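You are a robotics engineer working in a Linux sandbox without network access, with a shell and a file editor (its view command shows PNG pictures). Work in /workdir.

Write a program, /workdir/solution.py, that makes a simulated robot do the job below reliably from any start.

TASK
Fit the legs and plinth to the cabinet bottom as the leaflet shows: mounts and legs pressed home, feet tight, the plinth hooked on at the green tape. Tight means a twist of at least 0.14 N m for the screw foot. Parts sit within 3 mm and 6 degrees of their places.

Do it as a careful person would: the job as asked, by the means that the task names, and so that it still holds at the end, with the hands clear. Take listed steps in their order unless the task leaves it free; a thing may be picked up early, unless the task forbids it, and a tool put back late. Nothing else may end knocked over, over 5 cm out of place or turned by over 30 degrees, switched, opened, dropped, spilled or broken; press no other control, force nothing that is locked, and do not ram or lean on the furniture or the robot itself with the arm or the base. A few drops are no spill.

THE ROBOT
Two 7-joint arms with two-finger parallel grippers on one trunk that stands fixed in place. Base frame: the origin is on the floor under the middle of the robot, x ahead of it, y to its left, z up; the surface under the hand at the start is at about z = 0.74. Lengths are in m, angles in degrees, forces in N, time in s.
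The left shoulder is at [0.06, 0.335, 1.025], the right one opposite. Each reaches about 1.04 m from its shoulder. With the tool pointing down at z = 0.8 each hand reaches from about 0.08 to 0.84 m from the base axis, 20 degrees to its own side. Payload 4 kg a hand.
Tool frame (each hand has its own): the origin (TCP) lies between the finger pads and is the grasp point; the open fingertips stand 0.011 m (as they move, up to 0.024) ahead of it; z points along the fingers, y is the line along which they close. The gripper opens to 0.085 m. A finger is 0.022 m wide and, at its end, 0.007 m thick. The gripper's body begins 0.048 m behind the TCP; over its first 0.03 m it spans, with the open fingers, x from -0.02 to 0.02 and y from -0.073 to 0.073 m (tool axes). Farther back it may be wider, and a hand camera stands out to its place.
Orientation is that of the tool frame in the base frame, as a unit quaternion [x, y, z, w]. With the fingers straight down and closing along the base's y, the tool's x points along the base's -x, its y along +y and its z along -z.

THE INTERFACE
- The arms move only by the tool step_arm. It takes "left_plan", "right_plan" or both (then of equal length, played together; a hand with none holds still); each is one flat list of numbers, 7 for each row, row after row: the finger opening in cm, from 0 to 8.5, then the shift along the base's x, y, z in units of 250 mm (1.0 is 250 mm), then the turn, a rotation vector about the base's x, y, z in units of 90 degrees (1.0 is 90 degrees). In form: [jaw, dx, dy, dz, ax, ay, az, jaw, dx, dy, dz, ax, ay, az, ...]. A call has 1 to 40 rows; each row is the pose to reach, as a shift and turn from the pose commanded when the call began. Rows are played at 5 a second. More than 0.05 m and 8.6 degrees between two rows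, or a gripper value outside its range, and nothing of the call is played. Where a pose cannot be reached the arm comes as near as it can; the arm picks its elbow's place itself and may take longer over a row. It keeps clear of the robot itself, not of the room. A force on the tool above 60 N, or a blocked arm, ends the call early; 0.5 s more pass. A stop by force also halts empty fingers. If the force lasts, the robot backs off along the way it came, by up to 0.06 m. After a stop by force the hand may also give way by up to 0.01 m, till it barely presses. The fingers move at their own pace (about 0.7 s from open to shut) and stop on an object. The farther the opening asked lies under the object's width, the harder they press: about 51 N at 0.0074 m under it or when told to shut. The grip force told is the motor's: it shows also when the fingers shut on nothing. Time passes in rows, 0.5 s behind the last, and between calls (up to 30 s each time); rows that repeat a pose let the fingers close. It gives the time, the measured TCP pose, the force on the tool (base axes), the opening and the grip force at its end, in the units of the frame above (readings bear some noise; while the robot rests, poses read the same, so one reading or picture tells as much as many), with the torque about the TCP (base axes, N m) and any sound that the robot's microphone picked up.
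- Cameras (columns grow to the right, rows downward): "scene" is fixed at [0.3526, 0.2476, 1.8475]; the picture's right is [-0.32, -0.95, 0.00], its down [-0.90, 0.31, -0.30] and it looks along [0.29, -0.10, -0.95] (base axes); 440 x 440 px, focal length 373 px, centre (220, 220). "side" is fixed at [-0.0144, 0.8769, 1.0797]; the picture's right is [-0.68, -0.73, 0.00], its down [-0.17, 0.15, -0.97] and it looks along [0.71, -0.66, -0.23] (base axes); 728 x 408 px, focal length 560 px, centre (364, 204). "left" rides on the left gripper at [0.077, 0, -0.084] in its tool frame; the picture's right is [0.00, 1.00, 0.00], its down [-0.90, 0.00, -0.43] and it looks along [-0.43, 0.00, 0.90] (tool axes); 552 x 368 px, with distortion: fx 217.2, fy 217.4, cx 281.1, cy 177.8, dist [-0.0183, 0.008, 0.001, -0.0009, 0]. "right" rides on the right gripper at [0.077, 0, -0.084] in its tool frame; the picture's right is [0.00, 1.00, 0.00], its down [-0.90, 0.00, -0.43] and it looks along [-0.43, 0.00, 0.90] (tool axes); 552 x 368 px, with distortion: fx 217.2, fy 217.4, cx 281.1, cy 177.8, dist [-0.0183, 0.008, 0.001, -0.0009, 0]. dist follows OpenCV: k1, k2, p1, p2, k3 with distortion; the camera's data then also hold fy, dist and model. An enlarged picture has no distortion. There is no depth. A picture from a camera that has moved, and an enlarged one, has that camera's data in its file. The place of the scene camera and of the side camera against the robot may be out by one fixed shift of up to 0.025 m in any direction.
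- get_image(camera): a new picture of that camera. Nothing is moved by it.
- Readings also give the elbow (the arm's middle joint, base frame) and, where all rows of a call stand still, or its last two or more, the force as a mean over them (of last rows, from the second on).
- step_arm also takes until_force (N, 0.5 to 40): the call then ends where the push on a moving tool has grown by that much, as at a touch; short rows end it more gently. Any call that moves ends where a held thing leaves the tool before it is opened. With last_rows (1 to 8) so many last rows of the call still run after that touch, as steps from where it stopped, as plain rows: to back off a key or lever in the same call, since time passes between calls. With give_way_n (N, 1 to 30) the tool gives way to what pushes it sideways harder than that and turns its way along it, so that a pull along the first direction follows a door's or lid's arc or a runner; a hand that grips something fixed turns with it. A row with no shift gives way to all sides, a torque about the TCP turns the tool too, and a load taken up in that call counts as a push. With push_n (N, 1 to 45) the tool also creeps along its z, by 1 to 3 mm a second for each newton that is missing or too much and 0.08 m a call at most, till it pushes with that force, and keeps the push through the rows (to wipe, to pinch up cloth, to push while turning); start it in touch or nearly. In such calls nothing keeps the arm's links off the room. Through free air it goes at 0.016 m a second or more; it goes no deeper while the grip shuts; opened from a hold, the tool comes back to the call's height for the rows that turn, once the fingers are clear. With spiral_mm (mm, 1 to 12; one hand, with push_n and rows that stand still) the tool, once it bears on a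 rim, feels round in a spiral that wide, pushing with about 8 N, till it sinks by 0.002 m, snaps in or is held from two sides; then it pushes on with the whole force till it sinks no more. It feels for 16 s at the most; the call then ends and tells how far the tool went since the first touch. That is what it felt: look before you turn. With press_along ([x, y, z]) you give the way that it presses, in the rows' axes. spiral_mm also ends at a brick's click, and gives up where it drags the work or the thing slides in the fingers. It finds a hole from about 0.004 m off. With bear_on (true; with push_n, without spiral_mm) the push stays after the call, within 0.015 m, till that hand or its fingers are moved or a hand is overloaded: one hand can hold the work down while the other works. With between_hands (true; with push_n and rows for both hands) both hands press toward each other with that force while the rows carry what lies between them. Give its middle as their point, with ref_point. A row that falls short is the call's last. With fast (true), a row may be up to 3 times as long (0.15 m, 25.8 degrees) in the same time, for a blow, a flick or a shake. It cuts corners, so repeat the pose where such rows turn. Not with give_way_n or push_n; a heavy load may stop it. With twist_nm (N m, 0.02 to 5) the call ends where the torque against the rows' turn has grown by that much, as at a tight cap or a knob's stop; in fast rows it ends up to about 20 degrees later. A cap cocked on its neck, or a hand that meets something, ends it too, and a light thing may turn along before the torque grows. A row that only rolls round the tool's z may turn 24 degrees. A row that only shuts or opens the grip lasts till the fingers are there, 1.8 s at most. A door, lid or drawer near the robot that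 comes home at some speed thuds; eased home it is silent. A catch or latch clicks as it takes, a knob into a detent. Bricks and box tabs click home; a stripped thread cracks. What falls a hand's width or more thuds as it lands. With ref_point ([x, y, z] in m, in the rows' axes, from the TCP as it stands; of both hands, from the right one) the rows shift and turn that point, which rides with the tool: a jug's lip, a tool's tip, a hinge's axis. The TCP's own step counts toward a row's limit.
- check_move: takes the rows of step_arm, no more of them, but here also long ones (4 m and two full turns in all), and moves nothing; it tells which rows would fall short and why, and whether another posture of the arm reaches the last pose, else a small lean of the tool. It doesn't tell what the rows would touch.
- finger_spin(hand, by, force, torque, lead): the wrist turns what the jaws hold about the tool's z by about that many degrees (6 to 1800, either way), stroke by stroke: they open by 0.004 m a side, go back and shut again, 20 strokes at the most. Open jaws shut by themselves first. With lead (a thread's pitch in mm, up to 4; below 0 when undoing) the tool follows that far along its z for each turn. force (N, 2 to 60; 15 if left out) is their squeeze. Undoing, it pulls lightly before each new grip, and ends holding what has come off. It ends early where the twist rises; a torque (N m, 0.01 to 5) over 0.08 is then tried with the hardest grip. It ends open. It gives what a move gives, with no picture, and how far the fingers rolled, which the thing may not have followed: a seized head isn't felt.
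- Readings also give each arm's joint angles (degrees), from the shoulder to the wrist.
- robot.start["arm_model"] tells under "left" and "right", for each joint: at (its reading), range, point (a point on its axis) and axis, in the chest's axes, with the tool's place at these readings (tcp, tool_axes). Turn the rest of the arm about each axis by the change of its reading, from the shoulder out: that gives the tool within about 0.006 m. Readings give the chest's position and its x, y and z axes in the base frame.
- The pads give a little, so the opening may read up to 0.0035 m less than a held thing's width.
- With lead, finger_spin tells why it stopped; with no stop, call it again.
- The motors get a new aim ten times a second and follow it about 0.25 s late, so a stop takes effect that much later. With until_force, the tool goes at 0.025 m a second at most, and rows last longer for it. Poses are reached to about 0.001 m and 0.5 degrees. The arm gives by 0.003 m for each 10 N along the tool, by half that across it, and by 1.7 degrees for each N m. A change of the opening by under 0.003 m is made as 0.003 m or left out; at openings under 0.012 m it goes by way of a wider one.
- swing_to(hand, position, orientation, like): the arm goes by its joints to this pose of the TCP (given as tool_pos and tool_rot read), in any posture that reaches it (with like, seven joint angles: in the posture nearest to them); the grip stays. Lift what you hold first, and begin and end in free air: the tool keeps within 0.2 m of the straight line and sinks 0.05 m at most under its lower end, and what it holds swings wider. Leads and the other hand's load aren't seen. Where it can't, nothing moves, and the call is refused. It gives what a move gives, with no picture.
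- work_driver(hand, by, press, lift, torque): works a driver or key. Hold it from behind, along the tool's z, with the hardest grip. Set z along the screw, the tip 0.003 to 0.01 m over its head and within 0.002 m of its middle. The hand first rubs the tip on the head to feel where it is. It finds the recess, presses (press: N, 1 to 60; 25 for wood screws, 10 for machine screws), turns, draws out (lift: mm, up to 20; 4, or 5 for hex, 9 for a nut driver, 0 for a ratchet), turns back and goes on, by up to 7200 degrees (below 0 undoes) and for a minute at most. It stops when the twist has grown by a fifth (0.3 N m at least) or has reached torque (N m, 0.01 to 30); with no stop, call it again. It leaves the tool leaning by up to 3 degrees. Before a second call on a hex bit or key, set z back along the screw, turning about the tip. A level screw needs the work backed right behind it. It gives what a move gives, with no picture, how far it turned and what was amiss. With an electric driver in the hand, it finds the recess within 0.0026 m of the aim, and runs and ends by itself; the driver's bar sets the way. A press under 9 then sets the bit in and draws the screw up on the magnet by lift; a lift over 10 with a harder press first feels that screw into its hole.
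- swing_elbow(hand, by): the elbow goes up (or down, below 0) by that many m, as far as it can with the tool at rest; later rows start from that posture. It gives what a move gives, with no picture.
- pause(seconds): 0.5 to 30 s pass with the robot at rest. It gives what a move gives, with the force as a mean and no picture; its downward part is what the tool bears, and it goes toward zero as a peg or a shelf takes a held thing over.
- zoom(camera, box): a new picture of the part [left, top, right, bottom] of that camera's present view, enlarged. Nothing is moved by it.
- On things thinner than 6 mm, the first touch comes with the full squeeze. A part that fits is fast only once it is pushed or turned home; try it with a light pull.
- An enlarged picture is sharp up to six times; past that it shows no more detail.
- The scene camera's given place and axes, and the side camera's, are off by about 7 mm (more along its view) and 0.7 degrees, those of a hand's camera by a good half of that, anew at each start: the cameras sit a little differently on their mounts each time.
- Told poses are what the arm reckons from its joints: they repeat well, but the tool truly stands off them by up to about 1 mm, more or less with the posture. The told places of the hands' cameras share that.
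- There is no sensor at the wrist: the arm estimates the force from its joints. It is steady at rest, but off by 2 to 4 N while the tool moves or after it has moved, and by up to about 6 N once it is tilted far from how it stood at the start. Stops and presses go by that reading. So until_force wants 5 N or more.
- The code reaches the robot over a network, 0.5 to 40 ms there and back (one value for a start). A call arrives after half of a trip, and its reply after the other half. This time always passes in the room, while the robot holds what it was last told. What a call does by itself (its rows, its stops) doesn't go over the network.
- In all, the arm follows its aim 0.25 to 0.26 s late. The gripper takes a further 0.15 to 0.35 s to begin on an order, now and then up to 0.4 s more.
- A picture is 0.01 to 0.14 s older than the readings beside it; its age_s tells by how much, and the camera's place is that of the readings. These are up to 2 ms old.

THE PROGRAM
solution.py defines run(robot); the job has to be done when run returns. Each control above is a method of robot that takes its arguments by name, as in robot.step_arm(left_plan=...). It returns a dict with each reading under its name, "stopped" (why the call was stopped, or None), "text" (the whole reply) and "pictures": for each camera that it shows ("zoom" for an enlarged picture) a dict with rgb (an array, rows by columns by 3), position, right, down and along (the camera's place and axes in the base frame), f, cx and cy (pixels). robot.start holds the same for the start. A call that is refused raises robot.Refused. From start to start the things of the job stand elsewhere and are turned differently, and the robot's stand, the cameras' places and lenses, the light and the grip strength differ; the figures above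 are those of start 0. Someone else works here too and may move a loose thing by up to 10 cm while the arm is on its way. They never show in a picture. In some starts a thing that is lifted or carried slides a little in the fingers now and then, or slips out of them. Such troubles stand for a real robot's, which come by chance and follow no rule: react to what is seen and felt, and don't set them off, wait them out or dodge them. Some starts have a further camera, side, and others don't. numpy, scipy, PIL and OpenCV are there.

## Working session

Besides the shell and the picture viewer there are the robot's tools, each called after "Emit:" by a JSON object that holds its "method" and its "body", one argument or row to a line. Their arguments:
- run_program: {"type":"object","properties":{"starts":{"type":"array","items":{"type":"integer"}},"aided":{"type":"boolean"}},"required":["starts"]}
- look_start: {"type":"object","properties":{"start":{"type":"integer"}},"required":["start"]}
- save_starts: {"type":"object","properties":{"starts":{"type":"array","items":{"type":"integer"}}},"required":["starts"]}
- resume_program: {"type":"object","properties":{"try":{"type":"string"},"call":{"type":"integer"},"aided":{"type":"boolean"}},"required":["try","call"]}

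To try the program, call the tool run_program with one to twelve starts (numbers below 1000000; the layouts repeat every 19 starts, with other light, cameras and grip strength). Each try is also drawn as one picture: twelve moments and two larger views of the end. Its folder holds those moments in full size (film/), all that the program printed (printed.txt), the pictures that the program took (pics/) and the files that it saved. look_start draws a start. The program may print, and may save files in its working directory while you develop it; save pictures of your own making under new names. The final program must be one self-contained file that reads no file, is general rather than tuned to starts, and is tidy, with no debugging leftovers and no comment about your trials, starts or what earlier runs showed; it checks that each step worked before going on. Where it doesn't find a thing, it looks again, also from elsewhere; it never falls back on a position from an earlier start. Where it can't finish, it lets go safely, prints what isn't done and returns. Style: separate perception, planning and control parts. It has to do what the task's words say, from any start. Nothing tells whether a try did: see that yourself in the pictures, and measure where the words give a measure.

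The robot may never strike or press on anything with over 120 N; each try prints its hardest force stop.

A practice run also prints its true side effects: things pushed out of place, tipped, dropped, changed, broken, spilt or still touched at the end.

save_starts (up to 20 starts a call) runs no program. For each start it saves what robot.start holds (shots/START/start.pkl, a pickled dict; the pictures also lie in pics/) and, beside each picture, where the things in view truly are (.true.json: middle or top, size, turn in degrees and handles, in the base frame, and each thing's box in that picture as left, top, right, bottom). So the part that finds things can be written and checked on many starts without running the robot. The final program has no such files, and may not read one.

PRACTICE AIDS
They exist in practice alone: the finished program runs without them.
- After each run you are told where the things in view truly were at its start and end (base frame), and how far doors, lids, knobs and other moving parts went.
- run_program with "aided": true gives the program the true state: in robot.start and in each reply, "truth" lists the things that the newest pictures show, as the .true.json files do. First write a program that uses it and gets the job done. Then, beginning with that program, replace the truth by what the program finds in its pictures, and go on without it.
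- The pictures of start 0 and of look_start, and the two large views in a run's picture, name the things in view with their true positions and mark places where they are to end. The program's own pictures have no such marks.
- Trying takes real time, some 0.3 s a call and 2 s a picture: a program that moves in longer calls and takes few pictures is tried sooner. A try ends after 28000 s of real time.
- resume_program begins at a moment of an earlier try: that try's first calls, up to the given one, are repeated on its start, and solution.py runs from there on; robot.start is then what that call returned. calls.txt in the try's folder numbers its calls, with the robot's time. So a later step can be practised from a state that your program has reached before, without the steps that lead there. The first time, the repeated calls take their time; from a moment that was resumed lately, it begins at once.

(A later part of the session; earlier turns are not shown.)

View /workdir/view/a.png

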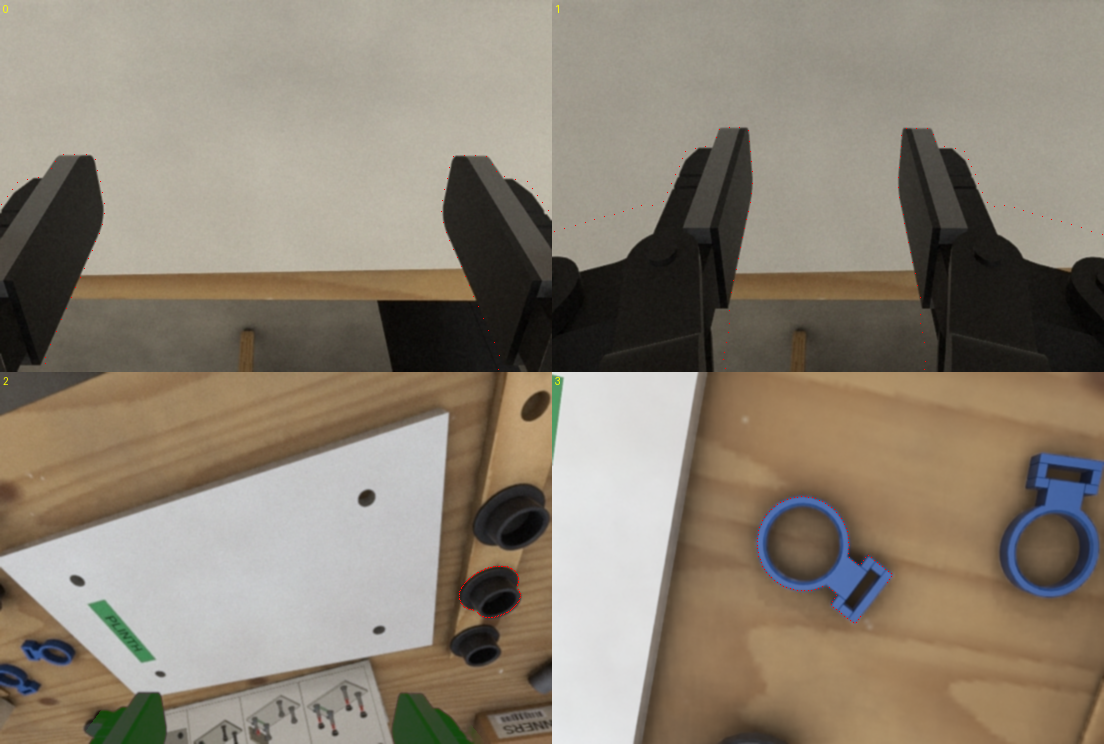

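```bash
cd /workdir; ls; wc -l src/*.py; nproc; free -g
```

```text
O.pkl
build.py
dev.py
exp
lib.py
montage.py
pics
runs
shots
solution.py
src
start0
t_cal.py
t_common.py
t_fing.py
view
   22 src/00_head.py
   83 src/10_geometry.py
   64 src/15_parts.py
  164 src/20_camera.py
  134 src/25_outline.py
   90 src/40_kinematics.py
   58 src/60_control.py
  615 total
2
               total        used        free      shared  buff/cache   available
Mem:               3           0           3           0           0           3
Swap:              0           0           0
```

```bash
cd /workdir; cat src/00_head.py src/10_geometry.py src/15_parts.py src/20_camera.py
```

```text
"""Fit mounts, legs, clips, feet and the plinth to the cabinet bottom, in the leaflet's order.

Layout of this file:
    geometry     poses (4 x 4 matrices, base frame) and the shapes of parts and gripper
    perception   pictures -> camera calibration, panel, poses of loose and held parts
    planning     reach, clearance, choice of grasps, regrasps and paths
    control      one hand's moves, presses and turns
    job          the leaflet's steps, each checked before the next

Lengths are in metres, forces in newtons, angles in degrees unless a name says otherwise.
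"""
import itertools
from dataclasses import dataclass, field

import cv2
import numpy as np
from scipy.optimize import least_squares
from scipy.spatial.transform import Rotation


class Trouble(Exception):
    """A step did not work out; the job may look again and retry it."""
# ======================================================================================
# Geometry
# ======================================================================================

X, Y, UP = np.eye(3)


def unit(v):
    v = np.asarray(v, float)
    return v / np.maximum(np.linalg.norm(v, axis=-1, keepdims=True), 1e-12)


def turn(axis, degrees):
    """Rotation matrix about an axis; an array of angles gives a stack of them."""
    return Rotation.from_rotvec(np.radians(degrees)[..., None] * unit(axis)).as_matrix()


def frame(position=(0, 0, 0), rotation=np.eye(3)):
    position, rotation = np.asarray(position, float), np.asarray(rotation, float)
    pose = np.zeros(np.broadcast_shapes(position.shape[:-1], rotation.shape[:-2]) + (4, 4))
    pose[..., :3, :3], pose[..., :3, 3], pose[..., 3, 3] = rotation, position, 1
    return pose


def inverse(pose):
    back = np.swapaxes(pose[..., :3, :3], -1, -2)
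    return frame(-(back @ pose[..., :3, 3:])[..., 0], back)


def apply(pose, points):
    """Points (n x 3) carried by a pose, or by each pose of a stack."""
    points = np.asarray(points, float)
    if points.ndim == 1:
        return pose[..., :3, :3] @ points + pose[..., :3, 3]
    return points @ np.swapaxes(pose[..., :3, :3], -1, -2) + pose[..., None, :3, 3]


def shifted(pose, shift):
    return frame(pose[..., :3, 3] + shift, pose[..., :3, :3])


def turned(pose, rotation, centre):
    """The pose turned about a point of the base frame."""
    return frame(centre - rotation @ centre, rotation) @ pose


def nudge(vector):
    """Pose from a shift and a rotation vector in radians."""
    return frame(vector[:3], Rotation.from_rotvec(vector[3:]).as_matrix())


def rotation_vector(rotation):
    return Rotation.from_matrix(rotation).as_rotvec(degrees=True)


def angle_between(a, b):
    return np.degrees(np.arccos(np.clip(np.sum(unit(a) * unit(b), axis=-1), -1, 1)))


def alignment(a, b):
    """The least rotation that takes direction a to direction b."""
    return Rotation.align_vectors([b], [a])[0].as_matrix()


def heading(direction):
    return np.degrees(np.arctan2(direction[..., 1], direction[..., 0]))


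def wrapped(degrees):
    return (degrees + 180) % 360 - 180


def blend(start, end, fractions):
    """Poses on the straight way from one pose to another."""
    fractions = np.asarray(fractions, float)[:, None]
    spin = rotation_vector(end[:3, :3] @ start[:3, :3].T)
    rotations = Rotation.from_rotvec(fractions * spin, degrees=True).as_matrix() @ start[:3, :3]
    return frame(start[:3, 3] + fractions * (end[:3, 3] - start[:3, 3]), rotations)


def circle(radius, z, count=48):
    angles = np.linspace(0, 2 * np.pi, count, endpoint=False)
    return np.column_stack([radius * np.cos(angles), radius * np.sin(angles), np.full(count, z)])
class Cylinder:
    """An upright cylinder on the z axis, with its rims bevelled."""

    def __init__(self, radius, bottom, top, bevel=0.0):
        self.radius, self.bottom, self.top = radius, bottom, top
        self.vertices = np.vstack([circle(radius - bevel, bottom), circle(radius, bottom + bevel),
                                   circle(radius, top - bevel), circle(radius - bevel, top)])
        levels = np.linspace(bottom, top, int((top - bottom) / 0.015) + 2)
        self.skin = np.vstack([circle(radius, z, 12) for z in levels])

    def distance(self, points):
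        side = np.hypot(points[..., 0], points[..., 1]) - self.radius
        end = np.maximum(self.bottom - points[..., 2], points[..., 2] - self.top)
        return np.hypot(np.maximum(side, 0), np.maximum(end, 0)) + np.minimum(np.maximum(side, end), 0)


class Box:
    """A box along the axes, from one corner to the opposite one."""

    def __init__(self, low, high, spacing=0.02):
        self.low, self.high = np.minimum(low, high), np.maximum(low, high)
        self.vertices = np.array(list(itertools.product(*zip(self.low, self.high))))
        ticks = [np.linspace(a, b, int((b - a) / spacing) + 2) for a, b in zip(self.low, self.high)]
        grid = np.array(list(itertools.product(*ticks)))
        self.skin = grid[self.distance(grid) > -1e-9]

    def distance(self, points):
        beyond = np.maximum(self.low - points, points - self.high)
        return np.linalg.norm(np.maximum(beyond, 0), axis=-1) + np.minimum(beyond.max(axis=-1), 0)


HOLES = np.array([[-0.085, -0.155, 0], [0.085, -0.155, 0], [-0.085, 0.155, 0], [0.085, 0.155, 0]])
HOLE_RADIUS = 0.0077


def fingertip(opening):
    """How far the fingertips stand ahead of the TCP at this opening."""
    return np.sqrt(0.0572 ** 2 - (opening / 2 - 0.006) ** 2) - 0.0329


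def prism(section, half_width):
    """Corners of a (y, z) section drawn out along x."""
    return np.array([[x, y, z] for x in (-half_width, half_width) for y, z in section])


def pad_pieces(opening):
    """The two finger pads with their rounded tips, in the tool frame."""
    tip, arc = fingertip(opening), np.linspace(0, np.pi / 2, 6)
    edge = [(0.006 + 0.0049 * np.cos(a), tip - 0.0049 * (1 - np.sin(a))) for a in arc] + [(0.0109, tip - 0.0375)]
    pad = np.array([[side * x, opening / 2 + y, z] for x, z in edge for side in (-1, 1) for y in (0.0001, 0.0066)])
    return [pad, pad * [1, -1, 1]]


def linkage_pieces(opening):
    """What carries the pads: their backs, the links and the palm, in the tool frame."""
    y, z = opening / 2, fingertip(opening)
    crank_y, crank_z = 0.062 + 0.11 * opening, -0.058 - 0.3 * opening
    back = prism([(y + 0.006, z - 0.006), (y + 0.014, z - 0.009), (y + 0.014, z - 0.04), (y + 0.006, z - 0.04)], 0.008)
    knuckle = prism([(y, z - 0.037), (y + 0.014, z - 0.036), (y + 0.032, z - 0.045), (y + 0.032, z - 0.056),
                     (y, z - 0.05)], 0.015)
    links = prism([(y - 0.001, z - 0.048), (y + 0.032, z - 0.054), (crank_y, crank_z), (crank_y, crank_z - 0.014),
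                   (0.04, -0.1), (0.006, -0.088)], 0.02)
    palm = prism([(-0.02, -0.048), (0.02, -0.048), (0.04, -0.085), (0.04, -0.1), (-0.04, -0.1), (-0.04, -0.085)], 0.02)
    return [piece * [1, side, 1] for piece in (back, knuckle, links) for side in (-1, 1)] + [palm]
# ======================================================================================
# Perception
# ======================================================================================

CAMERA_IN_TOOL = frame([0.0771, 0, -0.0843], turn(Y, -25.5) @ turn(UP, 90))


def camera_pose(picture):
    axes = np.column_stack([picture["right"], picture["down"], picture["along"]])
    return frame(picture["position"], Rotation.from_matrix(axes).as_matrix())


class View:
    """One undistorted picture together with the pose of the camera that took it."""

    def __init__(self, picture, correction=np.eye(4), balance=(1, 1, 1)):
        self.colours = cv2.GaussianBlur(np.asarray(picture["rgb"], np.float32), (0, 0), 0.7) * np.float32(balance)
        self.height, self.width = self.colours.shape[:2]
        self.hidden = np.zeros((self.height, self.width), np.uint8)
        self.told = camera_pose(picture)
        self.pose = self.told @ correction
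        self.focal = float(picture["f"])
        self.centre = np.array([picture["cx"], picture["cy"]]) - 0.5

    @property
    def eye(self):
        return self.pose[:3, 3]

    def project(self, points):
        local = (np.asarray(points) - self.eye) @ self.pose[:3, :3]
        return self.centre + self.focal * local[..., :2] / np.maximum(local[..., 2:], 1e-3)

    def on_level(self, pixels, z):
        """Where the rays through the pixels meet the level plane at height z."""
        flat = (np.asarray(pixels, float) - self.centre) / self.focal
        rays = np.concatenate([flat, np.ones_like(flat[..., :1])], axis=-1) @ self.pose[:3, :3].T
        return self.eye + rays * (z - self.eye[2]) / np.minimum(rays[..., 2:], -1e-3)

    def pixels_per_metre(self, point):
        return self.focal / max((point - self.eye) @ self.pose[:3, 2], 1e-3)

    def contains(self, pixels, border=0):
        return np.all((pixels >= border) & (pixels <= np.array([self.width, self.height]) - 1 - border), axis=-1)

    def cover(self, pieces, pose):
        """Mask of the pixels that convex pieces at a pose cover."""
        mask = np.zeros_like(self.hidden)
        for vertices in pieces:
            pixels = np.clip(self.project(apply(pose, vertices)), -4000, 4000)
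            cv2.fillConvexPoly(mask, np.round(pixels[hull_of(pixels)] * 8).astype(np.int32), 1, shift=3)
        return mask

    def hide(self, pieces, pose, border=0.0015):
        """Rule out the pixels that these pieces cover, with a border (metres) round them."""
        size = 2 * int(min(border * self.pixels_per_metre(pose[:3, 3]), 15) + 3) + 1
        self.hidden |= cv2.dilate(self.cover(pieces, pose), cv2.getStructuringElement(cv2.MORPH_ELLIPSE, (size, size)))

    def shows(self, pixels):
        return self.contains(pixels, 4) & (self.sample(self.hidden, pixels) == 0)

    def sample(self, image, pixels):
        flat = pixels.reshape(-1, pixels.shape[-2], 2).astype(np.float32)
        values = cv2.remap(image, flat[..., 0], flat[..., 1], cv2.INTER_LINEAR, borderMode=cv2.BORDER_REPLICATE)
        return values.reshape(pixels.shape[:-1] + image.shape[2:])


def hole_pixels(view, z):
    """Middles of the dark round spots of a hole's size that lie in a white surface at height z."""
    blue = np.ascontiguousarray(view.colours[..., 2])
    nearest = view.focal / max(view.eye[2] - z, 0.05)
    window = np.ones((int(2 * HOLE_RADIUS * nearest * 1.6) | 1,) * 2, np.uint8)
    ground = cv2.morphologyEx(blue, cv2.MORPH_CLOSE, window)
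    count, labels, stats, _ = cv2.connectedComponentsWithStats((blue < 0.68 * ground).astype(np.uint8))
    found = []
    for label in np.nonzero(stats[:, 4] >= 10)[0]:
        left, top, wide, high, area = stats[label]
        if label == 0 or area < 0.55 * wide * high or max(wide, high) > len(window):
            continue
        middle = view.on_level([left + (wide - 1) / 2, top + (high - 1) / 2], z)
        rim = view.project(middle + circle(HOLE_RADIUS, 0))
        ring = view.project(middle + circle(2 * HOLE_RADIUS, 0))
        if not (view.contains(ring).all() and 0.6 < area / cv2.contourArea(rim.astype(np.float32)) < 1.5):
            continue
        around = view.sample(view.colours, ring)
        white = np.median(around, axis=0)
        if white[2] < 0.68 * white[0] or white[2] < 90 or around[:, 2].min() < 0.75 * white[2]:
            continue
        rows, columns = np.nonzero(cv2.dilate((labels == label).astype(np.uint8), np.ones((5, 5), np.uint8)))
        weights = np.clip((0.85 - blue[rows, columns] / white[2]) / 0.3, 0, 1)
        found.append(np.average(np.column_stack([columns, rows]), axis=0, weights=weights))
    return np.array(found).reshape(-1, 2)


def tape_share(view, panel):
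    """How much of the strip between the two front holes of a panel at this pose is green."""
    strip = np.array([[x, HOLES[0][1], 0] for x in np.linspace(-0.045, 0.045, 19)])
    offsets = np.array([[0, y, 0] for y in np.linspace(-0.02, 0.02, 9)])
    pixels = view.project(apply(panel, (strip[:, None] + offsets).reshape(-1, 3)))
    red, green, blue = view.sample(view.colours, pixels).T
    return np.mean((green > 1.25 * red) & (green > 1.1 * blue))


def find_panel(view, z):
    """Pose of the panel's top, with the green tape on its -y side; None if it is not seen."""
    spots = view.on_level(hole_pixels(view, z), z)
    best, best_score = None, 2.99
    for (a, b), (i, j) in itertools.product(itertools.combinations(spots, 2), itertools.permutations(range(4), 2)):
        pattern = HOLES[j] - HOLES[i]
        if abs(np.linalg.norm(b - a) / np.linalg.norm(pattern) - 1) > 0.05:
            continue
        rotation = turn(UP, heading(b - a) - heading(pattern))
        panel = frame((a + b) / 2 - rotation @ (HOLES[i] + HOLES[j]) / 2, rotation)
        misses = np.linalg.norm(apply(panel, HOLES)[:, None] - spots, axis=2).min(axis=1)
        score = np.sum((misses < 0.012) * (1 - misses)) + tape_share(view, panel)
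        if score > best_score and np.sum(misses < 0.012) >= 3:
            best, best_score = panel, score
    return best


def white_balance(views, panel):
    """Gains for red, green and blue that make the panel white."""
    spots = apply(panel, [[x, y, 0] for x in np.linspace(-0.11, 0.11, 9) for y in np.linspace(-0.2, 0.2, 15)])
    colours = np.vstack([view.sample(view.colours, view.project(spots))[view.shows(view.project(spots))] for view in views])
    colours = colours[colours.min(axis=1) > 120]
    unclipped = colours[colours.max(axis=1) < 250]
    white = np.median(unclipped if len(unclipped) > 5 else colours, axis=0) if len(colours) else np.ones(3)
    return white.mean() / white


def match_holes(view, panel, reach):
    """(hole number, pixel) for the holes seen within reach of where the panel's pose puts them."""
    pixels = hole_pixels(view, panel[2, 3])
    if not len(pixels):
        return []
    misses = np.linalg.norm(apply(panel, HOLES)[:, None] - view.on_level(pixels, panel[2, 3]), axis=2)
    return [(hole, pixels[row.argmin()]) for hole, row in enumerate(misses) if row.min() < reach]


def calibrate(views, panel, camera_spread, panel_spread, landmarks=()):
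    """Correct a camera's pose on its mount, and the panel's pose, so that all seen holes agree.

    The spreads are how far each may be off: (shift, turn in degrees). Landmarks are pairs of
    points: where one should lie in the told camera's frame, and where the camera sees it.
    """
    sightings = [(view, hole, pixel) for view in views for hole, pixel in match_holes(view, panel, 0.06)]
    if len(sightings) < 3:
        raise Trouble("the panel's holes are not seen")
    spread = np.array([camera_spread[0]] * 3 + [np.radians(camera_spread[1])] * 3
                      + [panel_spread[0]] * 3 + [np.radians(panel_spread[1])])

    def poses(x):
        return nudge(x[:6]), panel @ nudge([*x[6:9], 0, 0, x[9]])

    def misses(scaled):
        correction, moved = poses(scaled * spread)
        errors = []
        for view, hole, pixel in sightings:
            local = apply(inverse(view.told @ correction) @ moved, HOLES[hole])
            errors.append(local[:2] - local[2] * (pixel - view.centre) / view.focal)
        near = [apply(correction, seen) - due for due, seen in landmarks]
        return np.concatenate([np.ravel(errors) / 0.0005, np.ravel(near) / 0.0001, scaled])

    solution = least_squares(misses, np.zeros(10), loss="soft_l1", f_scale=2.0)
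    return poses(solution.x * spread)
```

```bash
cd /workdir; cat src/25_outline.py src/40_kinematics.py src/60_control.py; cat exp/survey.py; cat t_common.py dev.py build.py
```

```text
def ramp(value, low, high):
    return np.clip((value - low) / (high - low), 0, 1)


def warmth(colour):
    return np.log((colour[..., 0] + 6) / (colour[..., 2] + 6))


def greyness(colour):
    """How much a colour is that of the dark grey parts, from 0 to 1."""
    green = np.log((colour[..., 1] + 6) / (colour[..., ::2].mean(axis=-1) + 6))
    return (ramp(warmth(colour), 0.42, 0.2) * ramp(warmth(colour), -0.55, -0.38)
            * ramp(colour.mean(axis=-1), 175, 145) * ramp(green, 0.22, 0.12))


def blueness(colour):
    return ramp(warmth(colour), -0.25, -0.5)


def grey_edge(inside, outside):
    whiter = ramp(outside.mean(axis=-1), 95, 130) * ramp(outside.mean(axis=-1) / (inside.mean(axis=-1) + 6), 1.3, 1.7)
    return greyness(inside) * np.maximum(ramp(warmth(outside) - warmth(inside), 0.12, 0.35), whiter)


def blue_edge(inside, outside):
    return ramp(warmth(inside), -0.1, -0.35) * ramp(warmth(outside) - warmth(inside), 0.15, 0.45) * (1 - blueness(outside))


def bright_edge(inside, outside):
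    return ramp(inside[..., 2], 100, 150) * ramp(inside[..., 2] / (outside[..., 2] + 6), 1.1, 1.35)


def hull_of(pixels):
    return cv2.convexHull(pixels.astype(np.float32), returnPoints=False)[:, 0]


def outline(view, pieces, pose, count=140):
    """Points on the silhouette of convex pieces (own frame), with outward normals in the picture."""
    hulls = []
    for vertices in pieces:
        pixels = view.project(apply(pose, vertices))
        order = hull_of(pixels)
        step = np.roll(pixels[order], -1, axis=0) - pixels[order]
        hulls.append((vertices[order], pixels[order], step, unit(step[:, ::-1] * [1, -1])))
    spacing = sum(np.linalg.norm(hull[2], axis=1).sum() for hull in hulls) / count
    points, normals = [], []
    for index, (corners, _, step, normal) in enumerate(hulls):
        lengths = np.concatenate([[0], np.cumsum(np.linalg.norm(step, axis=1))])
        stations = np.interp(np.arange(spacing / 2, lengths[-1], spacing), lengths, np.arange(len(lengths)))
        side = np.minimum(stations.astype(int), len(step) - 1)
        own = corners[side] + (stations - side)[:, None] * (np.roll(corners, -1, axis=0) - corners)[side]
        pixels, free = view.project(apply(pose, own)), np.ones(len(own), bool)
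        for other, (_, starts, _, outward) in enumerate(hulls):
            if other != index:
                free &= (pixels @ outward.T - np.sum(starts * outward, axis=1)).max(axis=1) > 1.0
        points.append(own[free])
        normals.append(normal[side][free])
    return np.vstack(points), np.vstack(normals)


def find_edges(view, pixels, normals, reach, edge_test):
    """For each pixel, how far along its normal the best edge lies, and how clear that edge is."""
    offsets = np.arange(-reach - 5, reach + 6)
    profile = view.sample(view.colours, pixels[:, None] + offsets[:, None] * normals[:, None])
    inside = (profile[:, :-10] + profile[:, 1:-9] + profile[:, 2:-8]) / 3
    outside = (profile[:, 10:] + profile[:, 9:-1] + profile[:, 8:-2]) / 3
    change = np.linalg.norm(profile[:, 7:-3] - profile[:, 3:-7], axis=2)
    clarity = edge_test(inside, outside) * ramp(change, 3, 18)
    best = np.argmax(clarity * np.sqrt(change) * (1 - 0.5 * (offsets[5:-5] / reach) ** 2), axis=1)
    rows = np.arange(len(pixels))
    window = profile[rows[:, None], best[:, None] + np.arange(1, 10)]
    slope = np.einsum("nkc,nc->nk", np.diff(window, axis=1), unit(outside[rows, best] - inside[rows, best]))
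    weight = np.maximum(slope - 0.25 * slope.max(axis=1, keepdims=True), 0) + 1e-9
    return offsets[5:-5][best] + weight @ np.arange(-3.5, 4) / weight.sum(axis=1), clarity[rows, best]


@dataclass
class Fit:
    pose: np.ndarray
    support: float
    seen: float


def fit_outline(views, pieces, edge_test, pose, spread, reach):
    """Move a shape until its silhouette lies on the edges in the pictures.

    spread tells how far the pose may be off: three shifts and three turns (degrees) in the base
    frame's axes, about the shape's middle. Edges are first sought within reach (metres).
    support is the share of the unhidden outline that lies on an edge, seen the unhidden share.
    """
    spread = np.concatenate([spread[:3], np.radians(spread[3:])]) + 1e-9
    middle = np.vstack(pieces).mean(axis=0)
    travelled, support, seen = np.zeros(6), 0.0, 0.0
    for share in (1, 1, 0.6, 0.6, 0.35, 0.35, 0.2, 0.1, 0.05):
        normal_matrix, pull = np.diag(1 / spread ** 2), -travelled / spread ** 2
        centre, tally = apply(pose, middle), np.zeros(3)
        for view in views:
            own, normals = outline(view, pieces, pose)
            points, scale = apply(pose, own), view.pixels_per_metre(centre)
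            pixels = view.project(points)
            usable = view.shows(pixels)
            tally += [0, usable.sum(), len(usable)]
            if usable.sum() < 5:
                continue
            points, pixels, normals = points[usable], pixels[usable], normals[usable]
            span = int(np.clip(share * reach * scale, 3, 70))
            offsets, clarity = find_edges(view, pixels, normals, span, edge_test)
            gradient = np.column_stack([np.sum((view.project(points + 1e-5 * axis) - pixels) * normals, axis=1) / 1e-5
                                        for axis in np.eye(3)])
            jacobian = np.hstack([gradient, np.cross(points - centre, gradient)])
            weights = clarity / (1 + (offsets / (0.35 * span)) ** 2) ** (1 if share > 0.5 else 2) / (1 + 0.05 * span) ** 2
            normal_matrix += jacobian.T @ (jacobian * weights[:, None])
            pull += jacobian.T @ (weights * offsets)
            tally[0] += np.sum((clarity > 0.25) & (abs(offsets) < max(1.5, 0.0006 * scale)))
        step = np.linalg.solve(normal_matrix, pull)
        travelled += step
        pose = shifted(turned(pose, nudge(step)[:3, :3], centre), step[:3])
        support, seen = tally[0] / max(tally[1], 1), tally[1] / max(tally[2], 1)
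    return Fit(pose, support, seen)


def fingertip_landmarks(view, opening):
    """The two fingertips as landmarks for calibrate; the picture must show them against the panel."""
    tool = view.told @ inverse(CAMERA_IN_TOOL)
    pose = tool
    for reach, border in ((0.012, 0.0), (0.002, 0.0005)):
        view.hidden[:] = 0
        view.hide(linkage_pieces(opening), pose, border)
        fit = fit_outline([view], pad_pieces(opening), grey_edge, pose, [0.006] * 3 + [0.3] * 3, reach)
        pose = fit.pose
    if fit.support < 0.7:
        return []
    tips = np.array([[0, side * opening / 2, fingertip(opening) - 0.005] for side in (-1, 1)])
    return list(zip(apply(inverse(CAMERA_IN_TOOL), tips), apply(inverse(view.pose) @ pose, tips)))
# ======================================================================================
# Planning
# ======================================================================================

class ArmModel:
    """Kinematics of one arm: where its joints put the tool, and which poses it reaches well."""

    SWIVELS = np.array([-45, -20, 0, 20, 45])

    def __init__(self, model, chest):
        points = apply(chest, np.array(model["point"]))
        axes = unit(np.array(model["axis"]) @ chest[:3, :3].T)
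        tool = chest @ frame(model["tcp"], Rotation.from_matrix(np.array(model["tool_axes"]).T).as_matrix())
        for joint in reversed(range(7)):
            undo = turned(np.eye(4), turn(axes[joint], -model["at"][joint]), points[joint])
            points[joint + 1:] = apply(undo, points[joint + 1:])
            axes[joint + 1:] = axes[joint + 1:] @ undo[:3, :3].T
            tool = undo @ tool
        self.points, self.axes, self.tool = points, axes, tool
        self.limits = np.array(model["range"])
        self.signs = np.sign([axis[1 if joint % 2 else 2] for joint, axis in enumerate(axes)])
        self.shoulder = np.array([points[0, 0], points[0, 1], points[1, 2]])
        self.upper, self.fore = points[3, 2] - points[1, 2], points[5, 2] - points[3, 2]
        self.hand = tool[2, 3] - points[5, 2]
        self.outward = np.sign(self.shoulder[1])

    def forward(self, joints):
        """Tool poses and the places of the seven joints, for a stack of joint angles."""
        pose, places = frame(np.zeros((len(joints), 3))), []
        for joint in range(7):
            places.append(apply(pose, self.points[joint]))
            pose = pose @ turned(np.eye(4), turn(self.axes[joint], joints[:, joint]), self.points[joint])
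        return pose @ self.tool, np.stack(places, axis=1)

    def postures(self, poses):
        """Approximate joint angles (poses x options x 7) and how strained each option is."""
        wrist = poses[:, :3, 3] - self.hand * poses[:, :3, 2] - self.shoulder
        span = np.linalg.norm(wrist, axis=1)
        length = np.clip(span, 0.2, self.upper + self.fore - 1e-4)
        along = unit(wrist)
        above = unit(UP - along * along[:, 2:])
        foot = (self.upper ** 2 - self.fore ** 2 + length ** 2) / (2 * length)
        rise = np.sqrt(np.maximum(self.upper ** 2 - foot ** 2, 0))
        options, strains = [], []
        for swivel in self.SWIVELS:
            side = np.cos(np.radians(swivel)) * above + np.sin(np.radians(swivel)) * np.cross(above, along)
            elbow = along * foot[:, None] + side * rise[:, None]
            q1, q2 = heading(elbow), angle_between(elbow, UP)
            base = turn(UP, q1) @ turn(Y, q2)
            forearm = np.einsum("nji,nj->ni", base, along * length[:, None] - elbow)
            q3, q4 = heading(forearm), angle_between(forearm, UP)
            base = base @ turn(UP, q3) @ turn(Y, q4)
            rest = np.swapaxes(base, 1, 2) @ poses[:, :3, :3] @ self.tool[:3, :3].T
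            q5, q6 = heading(rest[:, :, 2]), angle_between(rest[:, :, 2], UP)
            q7 = np.degrees(np.arctan2(rest[:, 2, 1], -rest[:, 2, 0]))
            for wrist_angles in ((q5, q6, q7), (q5 + 180, -q6, q7 + 180)):
                joints = wrapped(np.column_stack([q1, q2, q3, q4, *wrist_angles]) * self.signs)
                options.append(joints)
                strains.append(self._strain(joints, span) + 0.3 * ((swivel * self.outward - 10) / 45) ** 2)
        return np.stack(options, axis=1), np.stack(strains, axis=1)

    def _strain(self, joints, span):
        room = np.minimum(joints - self.limits[:, 0], self.limits[:, 1] - joints)
        room[:, 3] = self.limits[3, 1] - joints[:, 3]
        slack = self.upper + self.fore - span
        strain = np.sum(np.maximum(1 - room / [30, 20, 30, 12, 70, 15, 45], 0) ** 2, axis=1)
        strain += 1.5 * np.maximum(1 - slack / 0.05, 0) ** 2 + 0.3 * np.maximum(1 - abs(joints[:, 5]) / 20, 0)
        strain += 0.3 * (joints[:, 4] / 120) ** 2
        return np.where((room.min(axis=1) > 4) & (slack > 0.004), strain, np.inf)

    def strain(self, poses):
        """The least strain with which each pose is reached; infinite where it is not."""
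        return self.postures(poses)[1].min(axis=1)

    def refine(self, joints, pose):
        """Joint angles near the given ones that put the tool exactly at the pose."""
        joints = joints.copy()
        for _ in range(6):
            tools = self.forward(joints + np.vstack([np.zeros(7), 0.1 * np.eye(7)]))[0]
            spin = np.radians(rotation_vector(tools[:, :3, :3] @ pose[:3, :3].T))
            errors = np.column_stack([tools[:, :3, 3] - pose[:3, 3], 0.3 * spin])
            jacobian = (errors[1:] - errors[0]).T / 0.1
            joints -= jacobian.T @ np.linalg.solve(jacobian @ jacobian.T + 2e-8 * np.eye(6), errors[0])
        return np.clip(joints, self.limits[:, 0], self.limits[:, 1])

    def ranked_postures(self, pose, now):
        """Joint angles for one pose, the easiest to take from the present ones first."""
        options, strains = self.postures(pose[None])
        cost = strains[0] + abs(options[0] - now).max(axis=1) / 250
        return [self.refine(options[0, i], pose) for i in np.argsort(cost)[:4] if np.isfinite(cost[i])]
# ======================================================================================
# Control
# ======================================================================================

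class Hand:
    """One arm with its gripper and camera."""

    def __init__(self, robot, name, readings):
        self.robot, self.name, self.readings = robot, name, readings
        chest = frame(readings["chest position"], np.array(readings["chest axes"]).T)
        self.arm = ArmModel(robot.start["arm_model"][name], chest)
        self.aim = self.pose
        self.jaw = min(self.width, 0.085)

    def _read(self, key):
        return np.array(self.readings[f"{self.name}_{key}"], float)

    @property
    def pose(self):
        return frame(self._read("tool_pos"), Rotation.from_quat(self._read("tool_rot")).as_matrix())

    @property
    def joints(self):
        return self._read("joint angles")

    @property
    def width(self):
        return float(self._read("width"))

    def _call(self, tool, **arguments):
        try:
            reply = getattr(self.robot, tool)(**arguments)
        except self.robot.Refused as refusal:
            raise Trouble(f"{tool} was refused: {refusal}") from None
        self.readings.update(reply)
        return reply

    def swing(self, pose, joints):
        reply = self._call("swing_to", hand=self.name, position=pose[:3, 3].tolist(), like=joints.tolist(),
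                           orientation=Rotation.from_matrix(pose[:3, :3]).as_quat().tolist())
        self.aim = self.pose if reply["stopped"] else pose
        return reply

    def play(self, poses, jaw=None, **options):
        """Play one row for each pose."""
        self.jaw = self.jaw if jaw is None else jaw
        shifts = (poses[:, :3, 3] - self.aim[:3, 3]) / 0.25
        spins = rotation_vector(poses[:, :3, :3] @ self.aim[:3, :3].T) / 90
        rows = np.column_stack([np.full(len(poses), 100 * self.jaw), shifts, spins])
        reply = self._call("step_arm", **{f"{self.name}_plan": rows.ravel().tolist()}, **options)
        self.aim = self.pose if reply["stopped"] else poses[-1]
        return reply

    def line(self, pose, step=0.03, **options):
        distance = np.linalg.norm(pose[:3, 3] - self.aim[:3, 3])
        angle = np.linalg.norm(rotation_vector(pose[:3, :3] @ self.aim[:3, :3].T))
        count = int(np.clip(np.ceil(max(distance / step, angle / 7)), 1, 40))
        return self.play(blend(self.aim, pose, np.arange(1, count + 1) / count), **options)
import pickle, time
def run(robot):
    rd=dict(robot.start); H={h:Hand(robot,h,rd) for h in('left','right')}
    out={'cal':{'left':[],'right':[]},'scene':[],'close':[],'truth':robot.start['truth']}
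    def z(cam,box): return robot.zoom(camera=cam,box=[float(b) for b in box])['pictures']['zoom']
    def go(h,T):
        qs=H[h].arm.ranked_postures(T,H[h].joints)
        if not qs: print('unreachable',h,T[:3,3]); return False
        try: H[h].swing(T,qs[0]); return True
        except Trouble as e: print(e); return False
    DOWN=turn(Y,180)
    def park(h):
        s=1 if h=='left' else -1
        return go(h,frame([0.25,0.68*s,1.08],turn(UP,180+s*50)@DOWN))
    park('right'); park('left')
    full=z('scene',[0,0,440,440]); out['scene'].append(full); print(full['f'],full['cx'])
    panel=find_panel(View(full),0.758)
    print('panel',None if panel is None else panel[:3,3])
    pt=[t for t in out['truth'] if 'panel' in t['name']][0]
    panel=frame([*pt['centre'][:2],0.758],turn(UP,pt['yaw']+90))
    v=View(full)
    for y in (-0.42,0,0.42):
        c=v.project(panel[:3,3]+[0.02,y,0]); s=v.pixels_per_metre(panel[:3,3])*0.33
        c=np.clip(c,s,440-s); out['scene'].append(z('scene',[c[0]-s,c[1]-s,c[0]+s,c[1]+s]))
    for h in('left','right'):
        hd=H[h]; tgt=apply(panel,[-0.05,0.06 if h=='left' else -0.12,0])
        az=heading(tgt-hd.arm.shoulder)
        for lean,yaw in ((40,180),(10,270),(10,180),(10,90),(20,0)):
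            if h=='right': yaw=-yaw
            R=turn(UP,az)@turn(Y,-lean)@turn(UP,yaw)@DOWN
            Rc=R@CAMERA_IN_TOOL[:3,:3]
            eye=tgt-0.34*Rc@unit([0,-0.25,1])
            T=frame(eye,Rc)@inverse(CAMERA_IN_TOOL)
            T[2,3]=max(T[2,3],0.95)
            if go(h,T): out['cal'][h].append(z(h,[96,0,466,247]))
        T=frame(apply(panel,[-0.08,0.0 if h=='left' else -0.05,0.13]),turn(UP,0 if h=='right' else 180)@DOWN)
        if h=='right': T[:3,3]=apply(panel,[-0.11,-0.05,0.10])
        else: T[:3,3]=apply(panel,[0.0,0.0,0.10])
        if go(h,T):
            for jaw in (0.085,0.04):
                hd.play(np.repeat(hd.aim[None],4,0),jaw); out.setdefault('fing',[]).append((h,hd.width,hd.pose,z(h,[156,150,406,317])))
            hd.play(np.repeat(hd.aim[None],4,0),0.085)
        for t in out['truth']:
            c=np.array(t['centre'])
            if 'panel' in t['name'] or (c[1]>panel[1,3])!=(h=='left'): continue
            if np.random.RandomState(int(1000*c[0]+len(out['close']))).rand()<0.35 and 'plinth' not in t['name']: continue
            az=heading(c-hd.arm.shoulder); dist=0.36 if 'board' in t['name'] else 0.29
            for lean in (12,25,35,45,55):
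                R=turn(UP,az)@turn(Y,-lean)@turn(UP,180)@DOWN; Rc=R@CAMERA_IN_TOOL[:3,:3]
                T=frame(c-dist*Rc@unit([0,-0.2,1]),Rc)@inverse(CAMERA_IN_TOOL)
                T[2,3]=max(T[2,3],0.95)
                if hd.arm.strain(T[None])[0]<1: break
            if go(h,T):
                k=View(dict(robot.start['pictures'][h])); k.pose=hd.pose@CAMERA_IN_TOOL
                p=k.project(c); s=k.pixels_per_metre(c)*(0.18 if 'board' in t['name'] else 0.085)
                s=min(s,184); p=np.clip(p,[1.5*s,s],[552-1.5*s,368-s])
                out['close'].append((h,t,z(h,[p[0]-1.5*s,p[1]-s,p[0]+1.5*s,p[1]+s])))
            if 'leg'==t['name'][-3:] and t['tilt']>45:
                a=turn(UP,t['yaw'])@X
                T=frame(c-0.2*Rc@unit([0,-0.2,1]),Rc)@inverse(CAMERA_IN_TOOL); T[2,3]=max(T[2,3],0.88 if any(u['tilt']==0 and u['name'][-3:]=='leg' for u in out['truth']) else 0.8)
                if T[2,3]<0.87 and go(h,T):
                    k.pose=hd.pose@CAMERA_IN_TOOL
                    for e in (1,-1):
                        p=k.project(c+e*0.042*a); s=31; p=np.clip(p,[1.5*s,s],[552-1.5*s,368-s])
                        out.setdefault('ends',[]).append((h,t,e,z(h,[p[0]-1.5*s,p[1]-s,p[0]+1.5*s,p[1]+s])))
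                    hd.line(shifted(hd.aim,[0,0,0.1]))
            if 'board' in t['name']:
                for dx,dy,lean in ((-0.05,0.13,0),(-0.12,0.10,10)):
                    T=frame(c+[dx,dy,0.10],turn(UP,-80)@turn(Y,-lean)@DOWN)
                    if go(h,T):
                        k.pose=hd.pose@CAMERA_IN_TOOL; p=k.project(c); s=130; p=np.clip(p,[1.5*s,s],[552-1.5*s,368-s])
                        out.setdefault('board',[]).append((h,t,z(h,[p[0]-1.5*s,p[1]-s,p[0]+1.5*s,p[1]+s])))
                        for e in (1,-1):
                            p=k.project(c+[0.085*e,0.01,-0.02]); s=35; p=np.clip(p,[1.5*s,s],[552-1.5*s,368-s])
                            out['board'].append((h,t,z(h,[p[0]-1.5*s,p[1]-s,p[0]+1.5*s,p[1]+s])))
                hd.line(shifted(hd.aim,[0,0,0.07]))
        park(h)
    pickle.dump(out,open('survey.pkl','wb'))
    print('done',rd['clock'])
from lib import *
from dev import *
from montage import montage
np.set_printoptions(precision=2,suppress=True,linewidth=200)
def survey(f,verbose=False):
    o=pickle.load(open(f,'rb'))
    pt=[t for t in o['truth'] if 'panel' in t['name']][0]; pT=frame([*pt['centre'][:2],.758],turn(UP,pt['yaw']+90))
    o['corr']={};o['bal']={};o['panel']=pT
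    for h in o['cal']:
        V=[View(p) for p in o['cal'][h]]
        F=[x for x in o.get('fing',[]) if x[0]==h]
        c,p=calibrate(V,pT,(0.004,0.5),(0.02 if F else 0.0005,2)); bal=white_balance(V,p)
        if F:
            lm=fingertip_landmarks(View(F[1][3],c,bal),F[1][1])
            c,p=calibrate(V,pT,(0.004,0.5),(0.02,2),lm)
            if verbose: print(f[5:16],h,len(lm),(p[:3,3]-pT[:3,3])*1e3,[ (apply(c,b)-a)*1e3 for a,b in fingertip_landmarks(View(F[0][3],c,bal),F[0][1])])
        o['corr'][h]=c;o['bal'][h]=bal
    V=[View(p) for p in o['scene']]
    p0=find_panel(V[0],0.758); 
    c,_=calibrate(V,p,(0.02,0.5),(0.0002,0.05)); o['corr']['scene']=c
    for v in V: v.pose=v.told@c
    o['bal']['scene']=white_balance(V,p)
    return o
def draw(v,pieces,pose,im=None,col=(255,0,0),count=200):
    if im is None: im=np.clip(v.colours,0,255).astype(np.uint8).copy(); im[v.hidden>0,1]=np.maximum(im[v.hidden>0,1],70)
    for p in v.project(apply(pose,outline(v,pieces,pose,count)[0])): cv2.circle(im,(int(round(p[0])),int(round(p[1]))),0,col,-1)
    return im
import json,glob,pickle,numpy as np,cv2
from PIL import Image
def loadpic(f):
    f=f.replace('.png','').replace('.json','')
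    d=json.load(open(f+'.json')); d={k:(np.array(v) if isinstance(v,list) else v) for k,v in d.items()}
    d['rgb']=np.array(Image.open(f+'.png').convert('RGB')); return d
def truth(s):
    T={}
    for f in glob.glob(f'/workdir/shots/{s}/pics/*.true.json'):
        for t in json.load(open(f))['things']: T[(t['name'],tuple(t['centre']))]=t
    return list(T.values())
def start(s): return pickle.load(open(f'/workdir/shots/{s}/start.pkl','rb'))
def onplane(p,u,v,z):
    d=p['along']+p['right']*(u-p['cx'])/p['f']+p['down']*(v-p['cy'])/p['f']
    return p['position']+d*(z-p['position'][2])/d[2]
import sys,glob
parts=[open(f).read().strip('\n') for f in sorted(glob.glob('/workdir/src/*.py'))]
text='\n\n\n'.join(parts)+'\n'
open('/workdir/lib.py','w').write(text)
for f in sys.argv[1:]: text+='\n\n'+open(f).read()
open('/workdir/solution.py','w').write(text)
compile(text,'solution.py','exec'); print(len(text.splitlines()),'lines')
```

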